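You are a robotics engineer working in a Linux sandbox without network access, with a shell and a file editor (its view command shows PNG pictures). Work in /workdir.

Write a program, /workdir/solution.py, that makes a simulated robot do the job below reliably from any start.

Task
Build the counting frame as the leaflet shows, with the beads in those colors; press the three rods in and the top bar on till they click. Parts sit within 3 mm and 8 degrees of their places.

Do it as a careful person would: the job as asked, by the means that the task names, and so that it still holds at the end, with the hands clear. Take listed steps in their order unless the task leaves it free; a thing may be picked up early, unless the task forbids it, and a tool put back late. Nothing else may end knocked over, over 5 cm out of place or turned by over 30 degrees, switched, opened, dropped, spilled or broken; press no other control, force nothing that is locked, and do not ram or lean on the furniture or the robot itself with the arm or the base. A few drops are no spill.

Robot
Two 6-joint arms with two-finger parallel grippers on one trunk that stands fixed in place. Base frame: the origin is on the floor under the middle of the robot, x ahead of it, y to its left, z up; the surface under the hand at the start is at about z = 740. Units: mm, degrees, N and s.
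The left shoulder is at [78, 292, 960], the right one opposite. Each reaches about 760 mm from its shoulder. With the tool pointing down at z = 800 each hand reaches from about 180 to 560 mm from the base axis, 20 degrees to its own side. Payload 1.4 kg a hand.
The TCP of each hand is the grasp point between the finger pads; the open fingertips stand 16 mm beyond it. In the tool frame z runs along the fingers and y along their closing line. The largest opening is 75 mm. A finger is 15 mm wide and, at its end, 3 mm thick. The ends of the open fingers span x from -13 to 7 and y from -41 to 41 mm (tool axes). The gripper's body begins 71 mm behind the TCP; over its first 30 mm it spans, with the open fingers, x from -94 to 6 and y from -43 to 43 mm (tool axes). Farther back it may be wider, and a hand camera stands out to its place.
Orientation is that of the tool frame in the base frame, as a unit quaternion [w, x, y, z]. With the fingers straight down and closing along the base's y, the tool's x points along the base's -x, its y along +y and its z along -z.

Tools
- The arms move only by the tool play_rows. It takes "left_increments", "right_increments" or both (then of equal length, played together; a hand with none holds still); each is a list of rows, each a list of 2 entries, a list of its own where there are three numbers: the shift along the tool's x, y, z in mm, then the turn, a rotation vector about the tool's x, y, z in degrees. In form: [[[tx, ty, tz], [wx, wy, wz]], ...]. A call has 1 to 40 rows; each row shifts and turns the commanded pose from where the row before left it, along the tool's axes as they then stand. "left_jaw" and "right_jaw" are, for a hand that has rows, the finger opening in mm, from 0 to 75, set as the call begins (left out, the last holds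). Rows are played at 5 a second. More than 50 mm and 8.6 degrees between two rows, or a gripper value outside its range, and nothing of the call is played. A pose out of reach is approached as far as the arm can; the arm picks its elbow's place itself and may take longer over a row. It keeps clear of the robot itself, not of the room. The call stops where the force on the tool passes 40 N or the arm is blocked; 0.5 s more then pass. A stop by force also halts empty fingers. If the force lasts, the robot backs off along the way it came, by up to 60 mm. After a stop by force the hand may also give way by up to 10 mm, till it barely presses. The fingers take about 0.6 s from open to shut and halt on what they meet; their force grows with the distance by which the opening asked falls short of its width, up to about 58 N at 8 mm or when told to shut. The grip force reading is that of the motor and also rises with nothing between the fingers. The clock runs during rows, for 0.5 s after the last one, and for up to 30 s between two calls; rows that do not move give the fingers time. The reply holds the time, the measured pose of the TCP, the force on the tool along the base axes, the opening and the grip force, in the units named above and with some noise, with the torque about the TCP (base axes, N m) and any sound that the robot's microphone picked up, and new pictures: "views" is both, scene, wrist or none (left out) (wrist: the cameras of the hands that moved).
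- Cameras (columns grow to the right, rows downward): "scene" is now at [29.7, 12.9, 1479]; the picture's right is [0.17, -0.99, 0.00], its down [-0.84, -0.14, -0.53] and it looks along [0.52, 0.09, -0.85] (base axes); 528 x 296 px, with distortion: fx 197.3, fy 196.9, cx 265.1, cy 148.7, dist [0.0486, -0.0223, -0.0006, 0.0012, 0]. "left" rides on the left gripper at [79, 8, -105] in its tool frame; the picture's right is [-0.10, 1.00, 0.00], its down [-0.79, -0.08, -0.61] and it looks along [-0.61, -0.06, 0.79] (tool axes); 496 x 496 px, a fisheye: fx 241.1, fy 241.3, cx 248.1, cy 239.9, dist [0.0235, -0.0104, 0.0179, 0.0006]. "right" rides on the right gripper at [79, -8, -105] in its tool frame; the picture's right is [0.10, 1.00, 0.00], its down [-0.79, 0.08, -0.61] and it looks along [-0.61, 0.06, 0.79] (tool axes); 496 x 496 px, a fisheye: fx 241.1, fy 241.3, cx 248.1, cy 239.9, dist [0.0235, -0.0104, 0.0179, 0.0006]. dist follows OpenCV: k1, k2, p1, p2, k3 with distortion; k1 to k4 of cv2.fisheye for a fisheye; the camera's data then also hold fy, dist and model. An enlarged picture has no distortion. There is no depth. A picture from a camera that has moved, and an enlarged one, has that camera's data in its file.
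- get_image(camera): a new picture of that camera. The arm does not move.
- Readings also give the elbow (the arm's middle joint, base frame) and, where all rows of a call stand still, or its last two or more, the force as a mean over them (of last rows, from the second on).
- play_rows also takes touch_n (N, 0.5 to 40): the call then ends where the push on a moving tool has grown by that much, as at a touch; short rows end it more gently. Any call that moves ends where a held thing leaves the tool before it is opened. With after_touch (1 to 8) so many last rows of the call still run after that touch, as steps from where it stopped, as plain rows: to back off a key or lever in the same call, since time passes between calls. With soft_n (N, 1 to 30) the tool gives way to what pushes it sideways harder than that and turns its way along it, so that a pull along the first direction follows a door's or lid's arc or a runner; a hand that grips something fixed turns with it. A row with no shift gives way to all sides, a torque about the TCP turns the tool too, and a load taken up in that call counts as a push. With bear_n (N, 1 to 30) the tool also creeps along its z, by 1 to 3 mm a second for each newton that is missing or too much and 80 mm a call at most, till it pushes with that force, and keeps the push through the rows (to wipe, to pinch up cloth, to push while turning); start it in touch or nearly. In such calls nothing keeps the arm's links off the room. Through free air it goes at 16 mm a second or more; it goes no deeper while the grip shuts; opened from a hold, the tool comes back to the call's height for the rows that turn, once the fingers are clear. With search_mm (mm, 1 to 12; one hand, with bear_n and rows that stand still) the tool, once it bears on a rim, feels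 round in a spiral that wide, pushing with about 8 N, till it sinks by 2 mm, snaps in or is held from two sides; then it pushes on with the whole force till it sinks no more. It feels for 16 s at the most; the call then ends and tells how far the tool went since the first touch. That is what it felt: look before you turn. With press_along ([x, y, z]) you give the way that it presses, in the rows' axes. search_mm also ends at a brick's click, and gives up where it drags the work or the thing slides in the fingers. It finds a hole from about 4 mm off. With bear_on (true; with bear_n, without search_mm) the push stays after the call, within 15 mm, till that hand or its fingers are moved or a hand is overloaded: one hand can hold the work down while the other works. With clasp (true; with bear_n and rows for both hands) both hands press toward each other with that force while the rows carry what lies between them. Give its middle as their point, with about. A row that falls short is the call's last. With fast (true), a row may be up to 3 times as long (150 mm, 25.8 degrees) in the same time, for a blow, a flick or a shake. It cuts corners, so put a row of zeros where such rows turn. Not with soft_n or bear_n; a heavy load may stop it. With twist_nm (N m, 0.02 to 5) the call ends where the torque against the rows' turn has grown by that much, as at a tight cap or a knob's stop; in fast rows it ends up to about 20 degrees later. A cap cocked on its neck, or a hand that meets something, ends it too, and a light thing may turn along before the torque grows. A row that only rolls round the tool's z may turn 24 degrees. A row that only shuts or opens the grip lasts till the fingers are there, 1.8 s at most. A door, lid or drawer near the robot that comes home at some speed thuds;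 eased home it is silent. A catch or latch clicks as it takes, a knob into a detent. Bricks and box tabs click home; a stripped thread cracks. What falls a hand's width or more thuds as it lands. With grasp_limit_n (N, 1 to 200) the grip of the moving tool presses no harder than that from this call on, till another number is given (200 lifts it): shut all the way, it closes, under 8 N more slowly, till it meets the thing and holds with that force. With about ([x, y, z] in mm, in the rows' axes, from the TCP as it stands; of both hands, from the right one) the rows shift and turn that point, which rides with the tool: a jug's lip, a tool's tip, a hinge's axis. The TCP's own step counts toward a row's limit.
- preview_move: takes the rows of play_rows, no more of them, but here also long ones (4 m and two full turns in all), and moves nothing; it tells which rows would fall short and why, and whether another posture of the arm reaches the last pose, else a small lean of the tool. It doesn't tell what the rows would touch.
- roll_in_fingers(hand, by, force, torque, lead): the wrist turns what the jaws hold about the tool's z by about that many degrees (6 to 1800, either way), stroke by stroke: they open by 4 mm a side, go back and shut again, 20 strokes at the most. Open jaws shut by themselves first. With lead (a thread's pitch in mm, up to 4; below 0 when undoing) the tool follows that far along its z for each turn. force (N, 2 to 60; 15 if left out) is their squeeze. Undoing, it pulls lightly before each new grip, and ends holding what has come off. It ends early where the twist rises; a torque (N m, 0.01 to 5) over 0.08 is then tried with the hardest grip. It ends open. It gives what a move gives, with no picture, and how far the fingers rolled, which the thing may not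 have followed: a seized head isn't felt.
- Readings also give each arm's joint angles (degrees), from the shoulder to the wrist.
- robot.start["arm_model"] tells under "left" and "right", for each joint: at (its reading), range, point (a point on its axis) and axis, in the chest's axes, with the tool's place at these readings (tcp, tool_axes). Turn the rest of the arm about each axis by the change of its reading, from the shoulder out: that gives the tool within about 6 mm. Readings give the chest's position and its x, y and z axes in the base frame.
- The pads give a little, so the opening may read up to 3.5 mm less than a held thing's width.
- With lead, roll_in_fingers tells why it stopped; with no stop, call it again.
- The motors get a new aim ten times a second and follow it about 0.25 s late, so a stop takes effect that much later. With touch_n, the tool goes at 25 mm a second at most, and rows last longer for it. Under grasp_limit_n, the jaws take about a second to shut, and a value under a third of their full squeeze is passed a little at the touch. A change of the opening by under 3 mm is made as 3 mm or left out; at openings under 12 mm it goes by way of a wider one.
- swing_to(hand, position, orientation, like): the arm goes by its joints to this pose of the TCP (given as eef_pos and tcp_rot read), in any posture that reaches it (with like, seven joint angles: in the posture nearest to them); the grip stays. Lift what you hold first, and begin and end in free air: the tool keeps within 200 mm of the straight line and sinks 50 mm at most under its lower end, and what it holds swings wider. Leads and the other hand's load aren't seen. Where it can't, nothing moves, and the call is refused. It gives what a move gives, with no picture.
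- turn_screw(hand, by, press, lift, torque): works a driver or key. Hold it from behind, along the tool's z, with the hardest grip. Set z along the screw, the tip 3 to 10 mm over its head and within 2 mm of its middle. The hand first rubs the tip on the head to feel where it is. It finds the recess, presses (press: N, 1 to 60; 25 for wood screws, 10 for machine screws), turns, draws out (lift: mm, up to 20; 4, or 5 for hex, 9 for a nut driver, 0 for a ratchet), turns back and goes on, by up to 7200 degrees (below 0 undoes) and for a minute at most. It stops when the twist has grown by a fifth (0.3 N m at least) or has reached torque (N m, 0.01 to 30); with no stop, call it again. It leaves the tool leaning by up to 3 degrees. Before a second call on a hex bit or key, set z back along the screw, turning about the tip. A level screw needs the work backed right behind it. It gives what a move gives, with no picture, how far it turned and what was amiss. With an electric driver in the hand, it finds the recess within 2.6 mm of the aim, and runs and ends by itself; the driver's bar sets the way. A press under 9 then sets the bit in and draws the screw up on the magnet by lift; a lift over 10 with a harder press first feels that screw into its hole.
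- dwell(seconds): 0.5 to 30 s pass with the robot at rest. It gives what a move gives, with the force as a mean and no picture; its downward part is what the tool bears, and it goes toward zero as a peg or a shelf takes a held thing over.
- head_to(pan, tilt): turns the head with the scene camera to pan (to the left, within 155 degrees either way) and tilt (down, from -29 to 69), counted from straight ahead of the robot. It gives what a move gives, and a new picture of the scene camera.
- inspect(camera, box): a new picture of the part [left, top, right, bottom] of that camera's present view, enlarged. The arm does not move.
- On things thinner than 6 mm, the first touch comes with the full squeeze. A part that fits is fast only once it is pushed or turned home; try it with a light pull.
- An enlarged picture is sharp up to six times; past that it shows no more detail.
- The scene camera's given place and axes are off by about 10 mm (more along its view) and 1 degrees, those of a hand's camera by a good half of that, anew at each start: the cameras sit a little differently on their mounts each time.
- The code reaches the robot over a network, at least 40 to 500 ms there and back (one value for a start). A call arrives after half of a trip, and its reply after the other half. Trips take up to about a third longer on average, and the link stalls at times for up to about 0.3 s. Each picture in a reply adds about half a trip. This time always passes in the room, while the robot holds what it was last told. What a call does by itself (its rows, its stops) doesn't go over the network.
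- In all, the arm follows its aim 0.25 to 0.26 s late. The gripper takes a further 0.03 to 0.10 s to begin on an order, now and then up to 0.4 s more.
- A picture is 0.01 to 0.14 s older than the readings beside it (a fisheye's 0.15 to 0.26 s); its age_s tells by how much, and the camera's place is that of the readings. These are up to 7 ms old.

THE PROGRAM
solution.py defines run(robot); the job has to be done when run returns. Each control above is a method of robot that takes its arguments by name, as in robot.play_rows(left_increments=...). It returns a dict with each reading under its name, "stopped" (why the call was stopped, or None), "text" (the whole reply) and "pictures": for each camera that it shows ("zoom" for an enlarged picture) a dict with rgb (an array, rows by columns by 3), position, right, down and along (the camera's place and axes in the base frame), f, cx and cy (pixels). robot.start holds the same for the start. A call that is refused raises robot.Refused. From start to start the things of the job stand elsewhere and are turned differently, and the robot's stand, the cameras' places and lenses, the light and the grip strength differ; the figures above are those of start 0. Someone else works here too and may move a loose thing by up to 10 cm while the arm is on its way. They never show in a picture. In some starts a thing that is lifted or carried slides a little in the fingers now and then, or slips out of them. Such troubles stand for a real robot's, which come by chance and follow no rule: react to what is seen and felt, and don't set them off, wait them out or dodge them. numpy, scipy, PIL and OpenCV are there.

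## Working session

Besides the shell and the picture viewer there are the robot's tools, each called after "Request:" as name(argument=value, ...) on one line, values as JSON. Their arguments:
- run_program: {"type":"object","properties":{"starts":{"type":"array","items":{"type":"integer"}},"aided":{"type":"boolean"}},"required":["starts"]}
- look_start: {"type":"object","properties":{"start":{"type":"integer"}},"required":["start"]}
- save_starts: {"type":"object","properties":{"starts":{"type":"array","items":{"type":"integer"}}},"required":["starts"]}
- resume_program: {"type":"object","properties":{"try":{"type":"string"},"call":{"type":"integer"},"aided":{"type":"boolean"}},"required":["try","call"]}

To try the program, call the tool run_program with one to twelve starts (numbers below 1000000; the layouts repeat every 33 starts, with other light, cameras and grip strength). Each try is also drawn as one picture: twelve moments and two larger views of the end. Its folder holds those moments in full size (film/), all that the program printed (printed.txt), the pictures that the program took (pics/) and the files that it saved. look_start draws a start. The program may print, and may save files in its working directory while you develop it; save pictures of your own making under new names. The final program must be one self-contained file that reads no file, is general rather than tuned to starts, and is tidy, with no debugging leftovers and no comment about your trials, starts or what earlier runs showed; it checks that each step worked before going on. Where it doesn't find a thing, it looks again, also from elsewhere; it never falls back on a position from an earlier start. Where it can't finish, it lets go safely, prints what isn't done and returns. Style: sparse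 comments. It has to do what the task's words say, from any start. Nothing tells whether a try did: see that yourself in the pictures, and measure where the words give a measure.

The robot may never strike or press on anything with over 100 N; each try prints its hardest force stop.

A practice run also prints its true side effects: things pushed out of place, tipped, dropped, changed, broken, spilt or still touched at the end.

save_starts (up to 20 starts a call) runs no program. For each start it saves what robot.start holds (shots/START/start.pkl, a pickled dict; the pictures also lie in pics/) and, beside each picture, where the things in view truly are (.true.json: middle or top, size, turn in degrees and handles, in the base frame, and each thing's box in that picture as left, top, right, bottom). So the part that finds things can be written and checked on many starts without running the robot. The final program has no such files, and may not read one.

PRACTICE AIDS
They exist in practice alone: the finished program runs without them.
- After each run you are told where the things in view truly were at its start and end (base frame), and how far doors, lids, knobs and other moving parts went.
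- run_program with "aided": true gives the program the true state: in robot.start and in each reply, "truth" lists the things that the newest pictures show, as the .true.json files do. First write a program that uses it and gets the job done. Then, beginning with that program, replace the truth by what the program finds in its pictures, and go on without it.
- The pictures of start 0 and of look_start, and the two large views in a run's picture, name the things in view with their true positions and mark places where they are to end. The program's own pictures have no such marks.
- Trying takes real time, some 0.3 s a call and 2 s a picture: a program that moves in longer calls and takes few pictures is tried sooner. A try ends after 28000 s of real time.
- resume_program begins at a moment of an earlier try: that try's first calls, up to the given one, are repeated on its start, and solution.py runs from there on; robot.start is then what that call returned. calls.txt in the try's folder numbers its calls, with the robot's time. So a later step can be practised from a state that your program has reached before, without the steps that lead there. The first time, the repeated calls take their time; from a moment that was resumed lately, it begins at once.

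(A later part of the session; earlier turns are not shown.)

```bash
cd /workdir && cat src/d_models.py src/e_arm.py
```

```text
# ---------------------------------------------------------------- the kit and the gripper

PLATE, SHOULDER, NECK, POST_TOP = 24.0, 101.0, 140.0, 152.0
PITCH, POST_X, DOT_Y = 42.0, 80.0, -31.0
ROD, FERRULE, ROD_FOOT = 138.0, 14.5, 9.3
RACK_PITCH, RACK_FLOOR, RACK_TOP = 44.0, 5.0, 26.0
COLUMNS = ("red", "blue", "green")
HALF_HEIGHT = {"bead": 8.0, "beam": 6.0, "bar": 8.5, "rod": ROD / 2, "foot": 0.0, "rack": 0.0}


class Model:
    """Edges to see it by, solids that hide things, and balls that fill it."""

    def __init__(self, edges, solids, balls=(), blur=0.25):
        self.edges, self.solids, self.blur = edges, [Solid(s) for s in solids], blur
        self.balls = np.vstack(balls) if len(balls) else np.zeros((0, 4))
        points = np.vstack([e.points for e in edges])
        self.centre = (points.min(0) + points.max(0)) / 2
        self.radius = norm(points - self.centre, axis=1).max()

    def balls_at(self, T):
        return np.c_[carry(T, self.balls[:, :3]), self.balls[:, 3]]


def joined(parts):
    """One model of several, each given by its kind and its pose."""
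    edges, solids, balls = [], [], []
    for kind, T in parts:
        edges += [e.moved(T, len(solids)) for e in MODELS[kind].edges]
        solids += [carry(T, s.points) for s in MODELS[kind].solids]
        balls.append(MODELS[kind].balls_at(T))
    return Model(edges, solids, balls)


def balls_in(low, high, r=5.0):
    spans = [np.linspace(a + r, b - r, int(np.ceil((b - a - 2 * r) / 9)) + 1)
             for a, b in zip(low, high)]
    P = block(spans[0], spans[1], spans[2][-1:])
    return np.c_[P, np.full(len(P), r + 0.5)]


def balls_up(x, z0, z1, r):
    z = np.linspace(z0 + r, z1 - r, int((z1 - z0) / 6))
    return np.c_[np.full(len(z), x), np.zeros(len(z)), z, np.full(len(z), r + 0.5)]


def bead_model(colour):
    arc = np.linspace(0, np.pi / 2, 5)
    profile = [(12 + 5 * np.sin(a), s * (3 + 5 * np.cos(a))) for s in (-1, 1) for a in arc]
    edges = [Edge(lathe(profile, n=48), colour)]
    edges += [Edge(circle(6.5, s * 6.7), colour, facing=s * UP, hole=True) for s in (-1, 1)]
    solid = lathe([(14, -8), (17, -4), (17, 4), (14, 8)], n=12)
    return Model(edges, [solid], [np.c_[circle(9, 0, n=8), np.full(8, 8.5)]])


def rod_model(wood="tan", metal="brass", blur=0.25):
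    h = ROD / 2
    profile, joint = [(6, -h), (6, h - 4), (3.5, h)], FERRULE - h
    edges = [Edge(lathe(profile), wood, heights=(joint + 1, h + 1), dense=1.5),
             Edge(lathe([(6, -h), (6, joint)]), metal, heights=(-h - 1, joint - 0.5), dense=2)]
    return Model(edges, [lathe(profile, n=8)], [balls_up(0, -h, h, 6)], blur)


def beam_model():
    edges = []
    for s in (-1, 1):
        edges.append(Edge(oblong(95, 14, 6 * s), "white", facing=s * UP, dense=2))
        for x, r in ((-POST_X, 8.5), (-PITCH, 6.5), (0, 6.5), (PITCH, 6.5), (POST_X, 8.5)):
            edges.append(Edge(circle(r, 6 * s, x), "white", facing=s * UP, hole=True))
    return Model(edges, [block((-95, 95), (-14, 14), (-6, 6))],
                 [balls_in((-95, -14, -6), (95, 14, 6))])


def bar_model():
    body = block((-95, 95), (-14, 14), (-8.5, 8.5))
    return Model([Edge(body, "orange", dense=2.5)], [body],
                 [balls_in((-95, -14, -8.5), (95, 14, 8.5))])


def rack_model():
    body = block((-62, 62), (-18, 18), (0, RACK_TOP))
    return Model([Edge(body, "brown", dense=2)], [body],
                 [balls_in((-62, -18, 0), (62, 18, RACK_TOP))])


def foot_model():
    edges = [Edge(block((-100, 100), (-45, 45), (9, PLATE)), "tan", dense=2)]
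    solids = [block((-100, 100), (-45, 45), (0, PLATE))]
    balls = [balls_in((-100, -45, 0), (100, 45, PLATE))]
    for x in (-POST_X, POST_X):
        for r, z0, z1 in ((10, PLATE, SHOULDER), (8, SHOULDER, NECK), (5, NECK, POST_TOP)):
            profile = [(r, z0), (r, z1 - 1), (r - 1, z1)]
            span = (z0 + (1 if z0 > PLATE else -1), z1 + (1 if z1 == POST_TOP else -2))
            edges.append(Edge(lathe(profile, x), "brown", len(solids), heights=span))
            solids.append(lathe(profile[:2], x, n=10))
            balls.append(balls_up(x, z0 - r, z1 + r / 3, r))
    for i, colour in enumerate(COLUMNS):
        x = (i - 1) * PITCH
        edges.append(Edge(circle(6.25, PLATE, x), "tan", facing=UP, hole=True))
        edges.append(Edge(circle(6.8, PLATE, x, DOT_Y), colour, facing=UP))
    return Model(edges, solids, balls)


def finger_parts(gap):
    """Tip, middle and root of both fingers; a section is z, least x, inner y and thickness."""
    sections = [(16, -4.1, 0, 2.8), (-8, -24.3, 0.5, 7.7), (-45, -57.4, 4.5, 21.8), (-63, -94, 3, 27)]
    corners = [np.array([[x, y, z], [7.8, 0, z], [7.8, t, z], [x, y + 2.5, z]])
               for z, x, y, t in sections]
    return [(np.vstack(corners[i:i + 2]) + [0, gap / 2, 0]) * [1, s, 1]
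            for s in (-1, 1) for i in range(3)]


def finger_model(gap):
    spans = [(-7, 30), (-44, -9), None] * 2
    return Model([Edge(p, "black", heights=s, dense=2)
                  for p, s in zip(finger_parts(gap), spans) if s], [])


@functools.cache
def hand_solids(hand, gap):
    """Fingers, palm, motor and wrist, and last the camera's stalk and the camera."""
    wide = max(44, gap / 2 + 27)
    camera = frame((86, 8 * SIDE[hand], -115), spin(1, -38))
    return [Solid(p) for p in finger_parts(gap) + [
        block((-94, 8), (-wide, wide), (-63, -76)),
        block((-94, 6), (-44, 44), (-76, -96)),
        lathe([(33, -96), (33, -200)], -44, n=10),
        block((-20, 80), (-9, 9), (-109, -121)),
        carry(camera, block((-13, 13), (-13, 13), (-13, 13)))]]


MODELS = {"rod": rod_model(), "beam": beam_model(), "bar": bar_model(), "rack": rack_model(),
          "foot": foot_model(), "loose rod": rod_model("warm", "warm", 0.8),
          **{c: bead_model(c) for c in COLUMNS + ("yellow",)}}


# ---------------------------------------------------------------- arms

DOWN = np.diag([-1.0, 1.0, -1.0])
UPPER, FORE, KINK = 264.0, np.hypot(245, 60), np.degrees(np.arctan2(60, 245))
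LIMITS = np.array([[-148, 173], [-88, 118], [2, 155], [-88, 88], [2, 178], [-118, 118]], float)
FRICTION = np.array([[0.25, 0.17, 0.15, 0.36, 0.36, 0.33], [0, 0.068, 0.08, 0.23, 0.16, 0]])
BACKLASH = np.array([0.19, 0.08, 0.05, 0.06, 0.08, 0.12])
STIFFNESS = np.radians([80, 80, 80, 10, 10, 10])
GIVE = 0.6  # mm by which the readings sink for each newton that the tool bears

# an arm's unknowns: joint offsets, sag under its weight, seat of its base and camera, and the rest
OFFSETS, SAG, BASE, MOUNT, REST = (slice(i, i + 6) for i in range(0, 30, 6))
WOBBLE = np.array([0.7, 0.7, 0.7, 0.18, 0.18, 0.18])
ERROR_MEAN = np.r_[0, 0.4, 0.4, 0, 0, 0, 0, 0.05, -0.06, 0.6, 1.5, 0, 0, 0, -2, 0, -1.1, 0, np.zeros(12)]
ERROR_SPREAD = np.r_[1.5, 0.6, 0.8, 3.5, 2.5, 3, 0.01, 0.04, 0.1, 0.25, 0.5, 0.01,
                     18, 7, 5, 0.3, 0.4, 1.8, 4, 4, 8, 0.5, 0.5, 0.5, WOBBLE]
MOST_MISREAD = 9.0


class Trouble(Exception):
    """A step did not go as it should."""


def chain(hand, q):
    """The tool's pose, and the shoulder, elbow and two wrist points."""
    s = SIDE[hand]
    R = spin(2, -s * q[0])
    points = [np.array([60, 300 * s, 960]) + R[:, 0] * 20]
    for angle, link in ((q[1], (0, 0, UPPER)), (q[2] - 90, (245, 0, 60)), (q[3] - 90, (0, 0, -74))):
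        R = R @ spin(1, angle)
        points.append(points[-1] + R @ link)
    R = R @ spin(0, s * (q[4] - 90)) @ spin(2, s * q[5])
    return frame(points[-1] + R @ (-44, 0, -166.3), R @ DOWN), points


def solve(hand, T):
    """Joint angles for a pose, and the reach to spare (below zero where there is none)."""
    s = SIDE[hand]
    w = T[:3, 3] - 166.3 * T[:3, 2] - 44 * T[:3, 0] - (60, 300 * s, 960)
    yaw = np.degrees(np.arctan2(w[1], w[0]))
    M = spin(2, -yaw) @ T[:3, :3] @ DOWN
    pitch = np.arctan2(M[0, 2], M[2, 2])
    r, z = np.hypot(w[0], w[1]) - 20 + 74 * np.sin(pitch), w[2] + 74 * np.cos(pitch)
    span = np.hypot(r, z)
    d = np.clip(span, 30, UPPER + FORE - 1e-6)
    lift = np.degrees(np.arctan2(r, z) - np.arccos((UPPER**2 + d * d - FORE**2) / (2 * UPPER * d)))
    bend = 180 + KINK - np.degrees(np.arccos((UPPER**2 + FORE**2 - d * d) / (2 * UPPER * FORE)))
    q = np.array([-s * yaw, lift, bend, np.degrees(pitch) - lift - bend + 180,
                  90 - s * np.degrees(np.arcsin(np.clip(M[1, 2], -1, 1))),
                  s * np.degrees(np.arctan2(M[1, 0], M[1, 1]))])
    room = min((q - LIMITS[:, 0]).min(), (LIMITS[:, 1] - q).min())
    return q, min(UPPER + FORE - span, 4 * (room - 3))


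def mechanics(hand, q, about=(0, 0, 0)):
    """A point of the tool, its motion for a degree of each joint, and the torques of the arm's weight."""
    T, p = chain(hand, q)
    s, point = SIDE[hand], carry(T, about)
    out = spin(2, -s * q[0])
    axes = np.array([-s * UP, *[out[:, 1]] * 3, s * out @ spin(1, q[1:4].sum() - 180)[:, 0], -s * T[:3, 2]])
    levers = np.cross(axes, point - np.array([(60, 300 * s, 960), *p, p[3]]))
    masses = np.array([1.1, 0.95, 0.4, 0.9])[:, None] * 9.81e-3
    centres = np.array(p[1:] + [carry(T, (-44, 0, -130))])
    pitching = [((centres[i:] - p[i]) * masses[i:]).sum(0) @ out[:, 0] for i in range(3)]
    rolling = -s * masses[3, 0] * ((centres[3] - p[3]) @ out[:, 1])
    return point, np.hstack([np.radians(levers), axes]).T, np.array([0, *pitching, rolling, 0])


def misreading(hand, q, x):
    """How far the joints truly stand from their readings."""
    point, J, weight = mechanics(hand, q)
    shift, twist = np.split(x[BASE], 2)
    motion = np.r_[shift + np.cross(np.radians(twist), point - (60, 300 * SIDE[hand], 960)), twist]
    seated = np.linalg.solve(J.T @ J + 1e-4 * np.eye(6), J.T @ motion)
    return x[OFFSETS] + x[SAG] * weight + seated / max(1, np.abs(seated).max() / MOST_MISREAD)


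def bending(hand, q, force, about):
    """How far past q the joints must aim for a point of the tool to push with this force."""
    return np.degrees(mechanics(hand, q, about)[1][:3].T @ force) / 1000 / STIFFNESS


def tool_turn(yaw, tilt):
    """Fingers down and closing level, leaning by tilt toward the heading yaw."""
    return spin(2, yaw) @ spin(1, -tilt) @ DOWN


def pose_read(reply, hand):
    w, x, y, z = reply[hand + "_tcp_rot"]
    return frame(reply[hand + "_eef_pos"], Rotation.from_quat([x, y, z, w]).as_matrix())


class Belief:
    """One Gaussian over the errors of arms and cameras and the places of things."""

    def __init__(self):
        self.x, self.P = np.zeros(0), np.zeros((0, 0))

    def add(self, spread):
        n, k = len(self.x), len(spread)
        self.x, self.P = np.r_[self.x, np.zeros(k)], np.pad(self.P, (0, k))
        index = np.arange(n, n + k)
        self.forget(index, spread)
        return index

    def forget(self, index, spread, keep=0.0):
        self.x[index] *= keep
        self.P[index] *= keep
        self.P[:, index] *= keep
        self.P[index, index] += (1 - keep**2) * np.square(spread)

    def surprise(self, index, J, r):
        S = J @ self.P[np.ix_(index, index)] @ J.T + np.eye(len(r))
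        return r @ np.linalg.solve(S, r)

    def update(self, index, J, r):
        """Takes in that J times the change of x[index] is r, with unit noise."""
        PJ = self.P[:, index] @ J.T
        K = PJ @ np.linalg.inv(J @ PJ[index] + np.eye(len(r)))
        self.x += K @ r
        self.P -= K @ PJ.T
        self.P = (self.P + self.P.T) / 2


class Head:
    name, held = "scene", None

    def __init__(self, start, belief):
        self.belief, self.index = belief, belief.add([7, 7, 14, 0.8, 0.8, 0.8])
        self.grey = grey_of(start["pictures"]["scene"]["rgb"])

    def camera(self, read, x):
        return read @ step(x)


class Arm:
    """One arm. Its poses are true ones: the readings put right by what the camera has shown."""

    def __init__(self, name, robot, belief):
        self.name, self.robot, self.belief = name, robot, belief
        self.index = belief.add(ERROR_SPREAD)
        belief.x[self.index] = ERROR_MEAN
        self.expect_true_ahead()
        data = robot.start["pictures"][name]
        self.grey = grey_of(data["rgb"])
        self.nominal = inv(pose_read(robot.start, name)) @ Picture(data, self.grey).read
        self.command = self.q = solve(name, pose_read(robot.start, name))[0]
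        self.held = self.goal = self.strain = self.way_out = None
        self.clicks = self.tries = 0
        self.lag, self.slack, self.trail = np.zeros(6), np.zeros(6), []
        self.take_in(robot.start)

    def expect_true_ahead(self):
        """The readings of the TCP are nearly true straight ahead of the shoulder."""
        for reach, z in ((300, 800), (440, 880)):
            T = frame((reach, 300 * SIDE[self.name], z), DOWN)
            q, x = solve(self.name, T)[0], self.belief.x[self.index]
            J = [(self.tool(q, x + 0.01 * e) - self.tool(q, x))[:3, 3] / 0.01 for e in np.eye(len(x))]
            self.belief.update(self.index, np.transpose(J) / 2, (T - self.tool(q, x))[:3, 3] / 2)

    def take_in(self, reply):
        """Takes the readings, less the backlash that the way here has taken up."""
        q = solve(self.name, pose_read(reply, self.name))[0]
        trail = np.array([self.q + self.slack] + (self.trail or [q]))
        trail += np.outer(np.linspace(0, 1, len(trail)), q - trail[-1])
        for change in np.diff(trail, axis=0):
            self.slack = np.clip(self.slack + change, -BACKLASH, BACKLASH)
        self.belief.forget(self.index[REST], WOBBLE, np.exp(-norm(q - self.slack - self.q) / 25))
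        self.q, self.reply, self.trail = q - self.slack, reply, []
        self.gap = max(reply[self.name + "_gripper_width"], 0.0)

    def tool(self, q, x):
        return chain(self.name, q + misreading(self.name, q, x))[0] @ step(x[REST])

    def camera(self, read, x):
        q = solve(self.name, read @ inv(self.nominal))[0] - self.slack
        return self.tool(q, x) @ self.mount(x)

    def mount(self, x):
        return self.nominal @ step(x[MOUNT])

    @property
    def pose(self):
        return self.tool(self.q, self.belief.x[self.index])

    def joints(self, T, rounds=4):
        """The readings at which the tool truly is at T, and the reach to spare."""
        x = self.belief.x[self.index]
        true, spare = solve(self.name, T @ inv(step(x[REST])))
        q = true
        for _ in range(rounds if spare > -10 else 0):
            q = true - misreading(self.name, np.maximum(q, (-180, -180, KINK + 4, -180, 4, -180)), x)
        return q, min(spare, 4 * min((q - LIMITS[:, 0]).min() - 2, (LIMITS[:, 1] - q).min() - 2),
                      spare + 4 * min(min(q[2], true[2]) - KINK - 8, 0))

    def band(self, q):
        """How far the command leads each joint as it moves."""
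        return BACKLASH + FRICTION[0] + FRICTION[1] * np.abs(mechanics(self.name, q)[2])

    def rows_through(self, qs, bends=None):
        """Rows through these readings, each led by the lag that friction will cause."""
        if self.strain is None:
            self.goal = self.q
        last, rows = chain(self.name, self.command)[0], []
        for i, q in enumerate(qs):
            band = self.band(q)
            self.lag = np.clip(self.lag + 4 * (q - self.goal), -band, band)
            self.goal, self.strain = q, None if bends is None else bends[i]
            self.command = q + self.lag + (0 if bends is None else bends[i])
            self.trail.append(q)
            aim = chain(self.name, self.command)[0]
            size = step_of(inv(last) @ aim)
            n = int(max(norm(size[:3]) / 48, norm(size[3:]) / 8.3)) + 1
            for T in [between(last, aim, (k + 1) / n) for k in range(n)]:
                v = step_of(inv(last) @ T)
                rows.append([v[:3].tolist(), v[3:].tolist()])
                last = T
        return rows

    def go(self, qs, jaw=None):
        """Moves through these readings; what it misses by corrects the idea of the commanded pose."""
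        self.play(self.rows_through(qs), jaw)
        short = (self.goal - self.q) * (np.abs(self.lag) > self.band(self.goal) - 0.02)
        size = norm(mechanics(self.name, self.q)[1][:3] @ short)
        self.command = self.command - 0.35 * short / max(1, size / 5)

    def press(self, stages, about=(0, 0, 0)):
        """Goes through stages of pose, force at a point of the tool, and rows to get there."""
        q = self.q if self.strain is None else self.goal
        bend, qs, bends = np.zeros(6) if self.strain is None else self.strain, [], []
        for T, force, rows in stages:
            q1 = self.joints(T)[0]
            bend1 = bending(self.name, q1, np.array(force, float), about)
            qs += list(np.linspace(q, q1, rows + 1)[1:])
            bends += list(np.linspace(bend, bend1, rows + 1)[1:])
            q, bend = q1, bend1
        self.play(self.rows_through(qs, bends))

    def play(self, rows, jaw=None):
        options = {} if jaw is None else {self.name + "_jaw": float(np.clip(jaw, 0, 75))}
        for i in range(0, len(rows), 40):
            reply = self.robot.play_rows(**{self.name + "_increments": rows[i:i + 40]}, **options)
            self.clicks += any(sound in str(reply.get("heard")) for sound in ("click", "snap"))
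            why = reply["stopped"] or next((v for key, v in reply.items() if "out of reach" in key), None)
            if why:
                self.trail = []
                self.take_in(reply)
                self.command, self.lag, self.strain = self.q, np.zeros(6), None
                raise Trouble(f"the {self.name} arm stopped: {why}")
        self.take_in(reply)

    def wait(self, rows=3, jaw=None):
        self.play([[[0, 0, 0], [0, 0, 0]]] * rows, jaw)

    def line(self, T, pace=12.0):
        """Goes straight to T by so many mm a row."""
        start = self.pose
        size = step_of(inv(start) @ T)
        n = int(max(norm(size[:3]) / pace, norm(size[3:]) / 4)) + 1
        self.go([self.joints(between(start, T, s))[0] for s in [*np.arange(1, n) / n, 1 - 0.25 / n, 1]])

    def bearing(self):
        """The upward force on the tool, as a mean at rest."""
        self.wait(4)
        return self.reply[self.name + "_force"][2]

    def grips(self, thing):
        return -4.5 < self.gap - WIDTH[thing.shape] < 2.5

    def miss(self, T, about=(0, 0, 0)):
        return carry(T, about) - carry(self.pose, about)
```

```bash
cd /workdir && cat src/f_world.py
```

```text
# ---------------------------------------------------------------- what is where

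BEADS = {"red": 4, "blue": 4, "green": 4, "yellow": 3}
BOXES = {"foot": ("tan", 200, 90, PLATE), "rack": ("brown", 124, 44, 20),
         "beam": ("white", 190, 28, 12), "bar": ("orange", 190, 32, 15), "rod": ("tan", ROD - FERRULE, 11, 6)}
FRESH = (40, 40, 0.4, 0.3, 0.3, 10)
TUMBLED = (40, 40, 4, 12, 12, 12)
FIXED = (0.01,) * 6
SET_DOWN = (4, 4, 0.4, 0.3, 0.3, 3)
LEAFLET_SLOPE = 0.45
SCENE = block((190, 800), (-580, 460), (TABLE,))


def half_height(kind):
    return HALF_HEIGHT["bead" if kind in BEADS else kind]


def lying(kind, x, y, yaw=0.0):
    if kind == "rod":
        return frame((x, y, TABLE + 6), spin(2, yaw) @ spin(1, 90))
    return flat(x, y, TABLE + half_height(kind), yaw)


def resting(kind, T, level=TABLE):
    return raised(T, level - carry(T, MODELS[kind].solids[0].points)[:, 2].min())


def heading_of(v):
    return np.degrees(np.arctan2(v[1], v[0]))


def seat_for(kind, column=1, level=0):
    z = {"rod": ROD_FOOT + ROD / 2, "beam": SHOULDER + 6, "yellow": SHOULDER + 20,
         "bar": NECK + 8.5}.get(kind, PLATE + 8 + 16 * level)
    return frame(((column - 1) * PITCH, 0, z))


def slot(i):
    return frame(((i - 1) * RACK_PITCH, 0, RACK_FLOOR + ROD / 2))


class Thing:
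    """A part with its pose in the base frame or in that of the hand or part that holds it."""

    def __init__(self, kind, belief):
        self.kind, self.belief, self.index = kind, belief, belief.add(np.ones(6))
        self.shape = "bead" if kind in BEADS else kind
        self.base = self.holder = self.last = None
        self.model, self.parts = MODELS.get(kind), []

    def put(self, T, spread=FIXED, holder=None):
        holders = [h for h in (self.holder, holder) if isinstance(h, Thing)]
        self.base, self.holder = T, holder
        if self.kind == "rod":
            self.model = MODELS["rod" if holder else "loose rod"]
        self.belief.forget(self.index, FIXED)
        if T is not None:
            self.loosen(spread)
        for h in holders:
            h.parts = [t for t in h.parts if t is not self] + [self] * (h is holder)
            h.model = joined([(h.kind, np.eye(4))] + [(t.kind, t.base) for t in h.parts])

    def lose(self):
        self.last = self.pose[:3, 3]
        self.put(None)

    def loosen(self, spread):
        """Adds doubt: along the thing's own axes if it is held, else along those of the base."""
        R = np.kron(np.eye(2), np.eye(3) if self.holder else self.base[:3, :3])
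        self.belief.P[np.ix_(self.index, self.index)] += R.T @ np.diag(np.square(spread)) @ R

    def pin(self, point, T, place, axes, most):
        """Learns that a point of it was at this place of a frame T, along these axes, if that is credible."""
        T = inv(T) @ self.own
        N, miss = T[axes, :3], (place - carry(T, point))[axes]
        note("pin" + ",".join(f"{v:.1f}" for v in miss)) #dbg
        if norm(miss) < most:
            self.belief.update(self.index, np.c_[N, np.radians(np.cross(point, N))] / 0.4, miss / 0.4)

    @property
    def own(self):
        return self.base @ step(self.belief.x[self.index])

    @property
    def pose(self):
        return self.holder.pose @ self.own if self.holder else self.own


class World:
    def __init__(self, robot):
        self.robot, self.belief = robot, Belief()
        self.head = Head(robot.start, self.belief)
        self.arms = [Arm(name, robot, self.belief) for name in HANDS]
        kinds = list(BOXES) + ["rod"] * 2 + [c for c, n in BEADS.items() for _ in range(n)]
        self.things = [Thing(kind, self.belief) for kind in kinds]
        self.foot, self.rack = self.things[:2]
        self.fingers = Thing("fingers", self.belief)
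        for i, rod in enumerate(t for t in self.things if t.kind == "rod"):
            rod.put(slot(i), holder=self.rack)
        self.clutter, self.ground, self.hints, self.doubted = np.zeros((0, 4)), np.zeros((0, 2)), [], []

    def placed(self, kind=None):
        """What is known to be on the table itself."""
        return [t for t in self.things
                if t.base is not None and not t.holder and kind in (None, t.kind)]

    def lost(self, kind=None):
        return [t for t in self.things if t.base is None and kind in (None, t.kind)]

    def balls(self, *without):
        return np.vstack([t.model.balls_at(t.pose) for t in self.placed() if t not in without]
                         + [self.clutter])

    # ------------------------------------------------------------ looking

    def photo(self, eye, box=None):
        if box is None:
            data = self.robot.get_image(camera=eye.name)["pictures"][eye.name]
        else:
            data = self.robot.inspect(camera=eye.name, box=[int(v) for v in box])["pictures"]["zoom"]
        return self.placed_picture(eye, Picture(data, eye.grey))

    def placed_picture(self, eye, pic):
        pic.pose = eye.camera(pic.read, self.belief.x[eye.index])
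        return pic

    def relation(self, eye, pic, thing):
        """A thing's pose in the camera's frame, and how that changes with the unknowns."""
        index, n = np.r_[eye.index, thing.index], len(eye.index)

        def seen(x):
            camera = eye.mount(x[:n]) if thing.holder is eye else eye.camera(pic.read, x[:n])
            return inv(camera) @ thing.base @ step(x[n:])

        x = self.belief.x[index]
        T = seen(x)
        J = [step_of(inv(T) @ seen(x + 0.01 * e)) / 0.01 for e in np.eye(len(x))]
        return T, np.transpose(J), index

    def screens(self, eye, pic, thing, T):
        """The solids that may hide a thing that lies at T in the camera's frame."""
        camera = self.placed_picture(eye, pic).pose
        groups = [(t.model.solids, inv(t.pose) @ camera, 0.8)
                  for t in self.placed() + [eye.held] if t and t is not thing]
        if eye is not self.head and thing is not self.fingers:
            groups.append((hand_solids(eye.name, round(eye.gap))[:7], eye.mount(self.belief.x[eye.index]), 0.8))
        aim, near = carry(T, thing.model.centre), []
        wide = np.arcsin(min(1.0, (thing.model.radius + 10) / norm(aim)))
        for solids, to_solid, margin in groups:
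            for solid in solids:
                c = carry(inv(to_solid), solid.centre)
                apart = np.arccos(np.clip(unit(c) @ unit(aim), -1, 1))
                if (apart < wide + np.arcsin(min(1.0, solid.radius / norm(c)))
                        and norm(c) - solid.radius < norm(aim) + thing.model.radius):
                    near.append((solid, to_solid, margin))
        return near

    def sight(self, eye, pics, thing, least=0.5, gate=40.0):
        """Fits a thing where it is believed to be and, if it is there, learns from that."""
        T, J, index = self.relation(eye, pics[0], thing)
        S = J @ self.belief.P[np.ix_(index, index)] @ J.T
        doubt = np.sqrt(np.diag(S))
        lever = 0 if thing.kind in BEADS else np.radians(norm(doubt[3:])) * thing.model.radius / 2
        reach = np.clip(2.5 * np.hypot(doubt[:3].max(), lever), 4, 14)
        cover = 4 * S + np.diag([0.5, 0.5, 0.5, 0.1, 0.1, 0.1])
        fit = Fit(pics, thing.model, T, cover, self.screens(eye, pics[0], thing, T), reach)
        if fit.share < least or fit.count < 12:
            return None
        W, r = fit.finding([0.2 + norm(T[:3, 3]) / 1000] * 3 + [1.0 if thing.kind in BEADS else 0.2] * 3)
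        if self.belief.surprise(index, W @ J, r) > gate:
            return None
        self.belief.update(index, W @ J, r)
        return fit

    def sight_fingers(self, arm, pics):
        self.fingers.model = finger_model(arm.gap)
        self.fingers.put(np.eye(4), (0.3, 0.3, 0.3, 0.1, 0.1, 0.1), arm)
        return self.sight(arm, pics, self.fingers, 0.4)

    def hidden(self, eye, pic, thing):
        T = self.relation(eye, pic, thing)[0]
        free, shown = (len(visible_edges(pic, thing.model, T, screens)[0])
                       for screens in ((), self.screens(eye, pic, thing, T)))
        return shown <= 0.6 * free

    def shows_seated(self, arm, pics, kind, seat):
        """Whether a part of this kind is at this seat of the frame; None if that can't be seen."""
        camera = self.placed_picture(arm, pics[0]).pose
        T = inv(camera) @ self.foot.pose @ seat
        others = joined([("foot", np.eye(4))] + [(t.kind, t.base) for t in self.foot.parts
                                                 if not np.allclose(t.base, seat)])
        screens = [(solid, inv(self.foot.pose) @ camera, 0.3) for solid in others.solids]
        screens += [(solid, arm.mount(self.belief.x[arm.index]), 0.8)
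                    for solid in hand_solids(arm.name, round(arm.gap))[:7]]
        if kind not in BEADS:
            fit = Fit(pics, MODELS[kind], T, np.diag(np.square([0.7, 0.7, 5, 1, 2, 0.5])), screens, 7)
            off = step_of(inv(T) @ fit.pose)
            if fit.share < .75 or abs(off[2]) + 1.4 * abs(off[4]) > 2: note(f"seat {fit.share:.2f}/{fit.count}", off[[2, 4]]) #dbg
            return fit.share > 0.5 and abs(off[2]) + 1.4 * abs(off[4]) < 3.5 if fit.count or fit.share else None
        toward = unit(inv(T)[:3, 3] * (1, 1, 0))
        P = carry(T, [17 * spin(2, a) @ toward + z * UP for a in (-10, 0, 10) for z in (-2, 0, 2)])
        for solid, to_solid, margin in screens:
            P = P[~solid.hides(to_solid[:3, 3], carry(to_solid, P), margin)] if len(P) else P
        uv = pics[-1].pixels(P)
        uv = uv[pics[-1].shows(uv)]
        if len(uv) >= 5 and likeness(pics[-1].sample(uv[None]), kind).mean() < .8: note(f"seat {likeness(pics[-1].sample(uv[None]), kind).mean():.2f}") #dbg
        return likeness(pics[-1].sample(uv[None]), kind).mean() > 0.45 if len(uv) >= 5 else None

    def in_view(self, pic, within=330):
        """The things that a picture shows, nearest first."""
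        centres = [(carry(inv(pic.pose) @ t.pose, t.model.centre), t) for t in self.placed()]
        return [t for c, t in sorted(centres, key=lambda pair: norm(pair[0]))
                if 0 < c[2] and norm(c) < within and pic.shows(pic.pixels(c), 30)]

    def get_bearings(self, arm, pic):
        """Puts a rough idea of the camera's place right by the pattern of the beads."""
        view, pairs = TopView([self.placed_picture(arm, pic)]), []
        beads = [t for t in self.in_view(pic, 480) if t.kind in BEADS]
        spots = {c: view.discs(c) for c in BEADS}
        index, n = np.concatenate([arm.index] + [t.index for t in beads]), len(arm.index)
        for k, bead in enumerate(beads):
            T, J, _ = self.relation(arm, pic, bead)
            across = aligning(UP, unit(T[:3, 3]))[:, :2].T
            H = np.zeros((2, len(index)))
            H[:, :n], H[:, n + 6 * k:n + 6 * k + 6] = np.split(across @ T[:3, :3] @ J[:3] / 3, [n], 1)
            for spot in spots[bead.kind]:
                ray = unit(carry(inv(pic.pose), spot[:3, 3]))
                pairs.append((k, H, across @ ray * norm(T[:3, 3]) / 3))
        if not pairs:
            return 0
        owner, H, r = (np.array(x) for x in zip(*pairs))
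        P, best = self.belief.P[np.ix_(index, index)], (0, [])
        for first in range(len(pairs)):
            x, C, taken, score, i = np.zeros(len(index)), P, [], 0.0, first
            while True:
                S = H @ C @ H.transpose(0, 2, 1) + np.eye(2)
                miss = r - H @ x
                far = np.sum(miss * np.linalg.solve(S, miss[..., None])[..., 0], 1)
                far[np.isin(owner, owner[taken])] = np.inf
                i = far.argmin() if taken else i
                if far[i] > 12:
                    break
                K = C @ H[i].T @ np.linalg.inv(S[i])
                x, C = x + K @ miss[i], C - K @ H[i] @ C
                taken, score = taken + [i], score + 12 - far[i]
            best = max(best, (score, taken))
        if len(best[1]) >= 3:
            self.belief.update(index, np.vstack(H[best[1]]), np.concatenate(r[best[1]]))
        return len(best[1])

    # ------------------------------------------------------------ finding

    def try_at(self, eye, pics, thing, T, spread):
        guess = inv(self.placed_picture(eye, pics[0]).pose) @ T
        tilt = max(2, spread[3])
        cover = np.diag(np.square([8, 8, 8, tilt + 2 * (thing.kind == "rod"), tilt, 4]))
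        return Fit(pics, thing.model, guess, cover, self.screens(eye, pics[0], thing, guess), 9)

    def places_for(self, kind, view):
        if kind in BEADS:
            return view.discs(kind)
        colour, length, width, top = BOXES[kind]
        places = [lying(kind, x, y, yaw + half) for x, y, yaw in view.oblongs(colour, length, width, TABLE + top)
                  for half in ((0,) if kind in ("beam", "bar") else (0, 180))]
        if kind != "rod":
            return places
        return ([T @ frame(-UP * z) for T in places for z in (0, 10)]
                + [rack.pose @ slot(i) for rack in self.placed("rack") for i in range(3)])

    def tumbles(self, kind, T, eye):
        """Other ways than flat at T in which a fallen part could lie, on the same line of sight."""
        if kind in BEADS:
            leans = [(lean, way) for lean in (35, 65) for way in range(0, 360, 60)]
            leans += [(90, way) for way in range(0, 180, 30)]
            ways = [(resting(kind, frame(T[:3, 3], spin(2, way) @ spin(1, lean))), TUMBLED) for lean, way in leans]
        else:
            ways = [(raised(T, z), TUMBLED) for z in (5, 13)]
        ways += [(raised(T, z), FRESH) for z in (12, 17, PLATE)]
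        return [(shifted(W, (eye - T[:3, 3]) * (1, 1, 0) * (W - T)[2, 3] / (eye[2] - T[2, 3])), spread)
                for W, spread in ways]

    def is_taken(self, T):
        return any(solid.distance(carry(inv(t.pose), T[:3, 3])) < (8 if t.kind in BEADS else 2)
                   for t in self.placed() for solid in t.model.solids)

    def is_near(self, T):
        """Whether a place is in or close to where the kit was laid out."""
        return not len(self.ground) or norm(self.ground - T[:2, 3], axis=1).min() < 130

    def candidates(self, eye, pics, view, kind):
        """Poses that a lost part may have, best first, with their spread, match, and whether it is sure."""
        lasts = [t.last for t in self.lost(kind) if t.last is not None]
        found = []
        for place in self.places_for(kind, view):
            far = min([norm(place[:2, 3] - p[:2]) for p in lasts], default=0)
            doubted = eye is self.head and any(norm(place[:2, 3] - p[:2]) < 25 for p in self.doubted)
            ways = [(place, FRESH)]
            if lasts and far < 300 and eye is not self.head and kind not in ("foot", "rack"):
                ways += self.tumbles(kind, place, pics[0].pose[:3, 3])
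            for T, spread in ways:
                fit = self.try_at(eye, pics, self.lost(kind)[0], T, spread)
                share = fit.share - (T is not place) * (0.06 + abs((pics[0].pose @ fit.pose - T)[2, 3]) / 200)
                sure = (share > 0.74 and fit.count >= (18 if kind in BEADS else 40) and not doubted
                        and (kind != "rod" or lean_of(T) < 20 or shows_ferrule(pics, fit.pose)))
                if share > 0.4:
                    found.append((T, spread, share * fit.count**0.3 - max(0, far - 120) / 500, sure))
        return sorted(found, key=lambda candidate: -candidate[2])

    def find(self, eye, pics):
        """Looks anywhere on the table for the things that have no known place."""
        view = TopView([self.placed_picture(eye, pic) for pic in pics])
        for kind in filter(self.lost, [*BOXES, *BEADS]):
            self.placed_picture(eye, pics[0])
            for T, spread, match, sure in self.candidates(eye, pics, view, kind):
                if self.is_taken(T) or not self.lost(kind):
                    continue
                thing = min(self.lost(kind), key=lambda t: 200 if t.last is None else norm(t.last[:2] - T[:2, 3]))
                if sure:
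                    thing.put(T, spread)
                    if self.sight(eye, pics, thing, 0.6):
                        if thing.last is not None: note("found", kind, thing.pose[:3, 3].round(), round(lean_of(thing.pose))) #dbg
                        continue
                    thing.put(None)
                if eye is self.head and all(norm(T[:3, 3] - hint[2]) > 30 for hint in self.hints) and self.is_near(T):
                    self.hints.append((match, kind, T[:3, 3]))

    def doubt(self, thing):
        """Gives up a thing's place; only a hand's camera may find a part there again."""
        thing.lose()
        self.doubted.append(thing.last)

    def scene_pictures(self):
        whole = self.photo(self.head)
        uv = whole.project(SCENE)
        low, high = np.maximum(uv.min(0), 0), np.minimum(uv.max(0), whole.size)
        size = (high - low) / (3, 2)
        corners = [low + size * (i, j) for i in range(3) for j in range(2)]
        return whole, [self.photo(self.head, np.r_[np.maximum(c - 3, 0), np.minimum(c + size + 3, whole.size)])
                       for c in corners]

    def map_clutter(self, whole):
        """Fills with balls all that the scene camera can't tell from standing on the table."""
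        rgb = self.placed_picture(self.head, whole).rgb
        grid = block(np.arange(150, 900, 8), np.arange(-620, 621, 8), (TABLE,)).reshape(94, -1, 3)

        def at(image, z):
            uv = whole.project(grid + UP * z).astype(np.float32)
            return cv2.remap(image.astype(np.float32), uv, None, cv2.INTER_NEAREST)

        rgb = rgb / np.median(at(rgb, 0)[25:60, 45:110], (0, 1))
        s, v = cv2.cvtColor(rgb, cv2.COLOR_RGB2HSV)[..., 1], rgb[..., 0]
        odd = ((s > 0.36) | (v < 0.4) | (v > 1.2)).astype(np.uint8)
        for thing in self.placed():
            for solid in thing.model.solids:
                outline = cv2.convexHull(whole.project(carry(thing.pose, solid.points)).round().astype(np.int32))
                cv2.fillConvexPoly(odd, outline, 0)
                cv2.polylines(odd, [outline], True, 0, 4)
        bare = at((s < 0.33) & (v > 0.7) & (v < 1.2), 0) > 0
        odd = cv2.morphologyEx(odd, cv2.MORPH_CLOSE, np.ones((5, 5), np.uint8))
        odd = cv2.morphologyEx(odd, cv2.MORPH_OPEN, np.ones((2, 2), np.uint8))
        layers = np.arange(4, 330, 12)
        filled = np.logical_and.accumulate([at(odd, z) > 0 for z in layers]) & (np.cumsum(bare, 0) >= 4)
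        leaflet = cv2.dilate(filled[17].astype(np.uint8), np.ones((15, 5), np.uint8))
        balls = []
        for z, here, above in zip(layers, filled, filled[1:]):
            inside = cv2.erode(here.astype(np.uint8), np.ones((3, 3), np.uint8)) > 0
            skin = here & ~(inside & above | (z > 40) & (np.cumsum(here, 0) > 6))
            balls.append(grid[skin] + UP * z + np.outer(leaflet[skin], (LEAFLET_SLOPE * z, 0, 0)))
        P = np.vstack(balls)
        self.clutter = np.c_[P, np.full(len(P), 6.0)]
        if len(self.placed()) > 10 and not len(self.ground):
            hull = ConvexHull(np.vstack([t.model.balls_at(t.pose)[:, :2] for t in self.placed()])).equations
            self.ground = grid[(grid[..., :2] @ hull[:, :2].T + hull[:, 2]).max(-1) < 0][:, :2]
```

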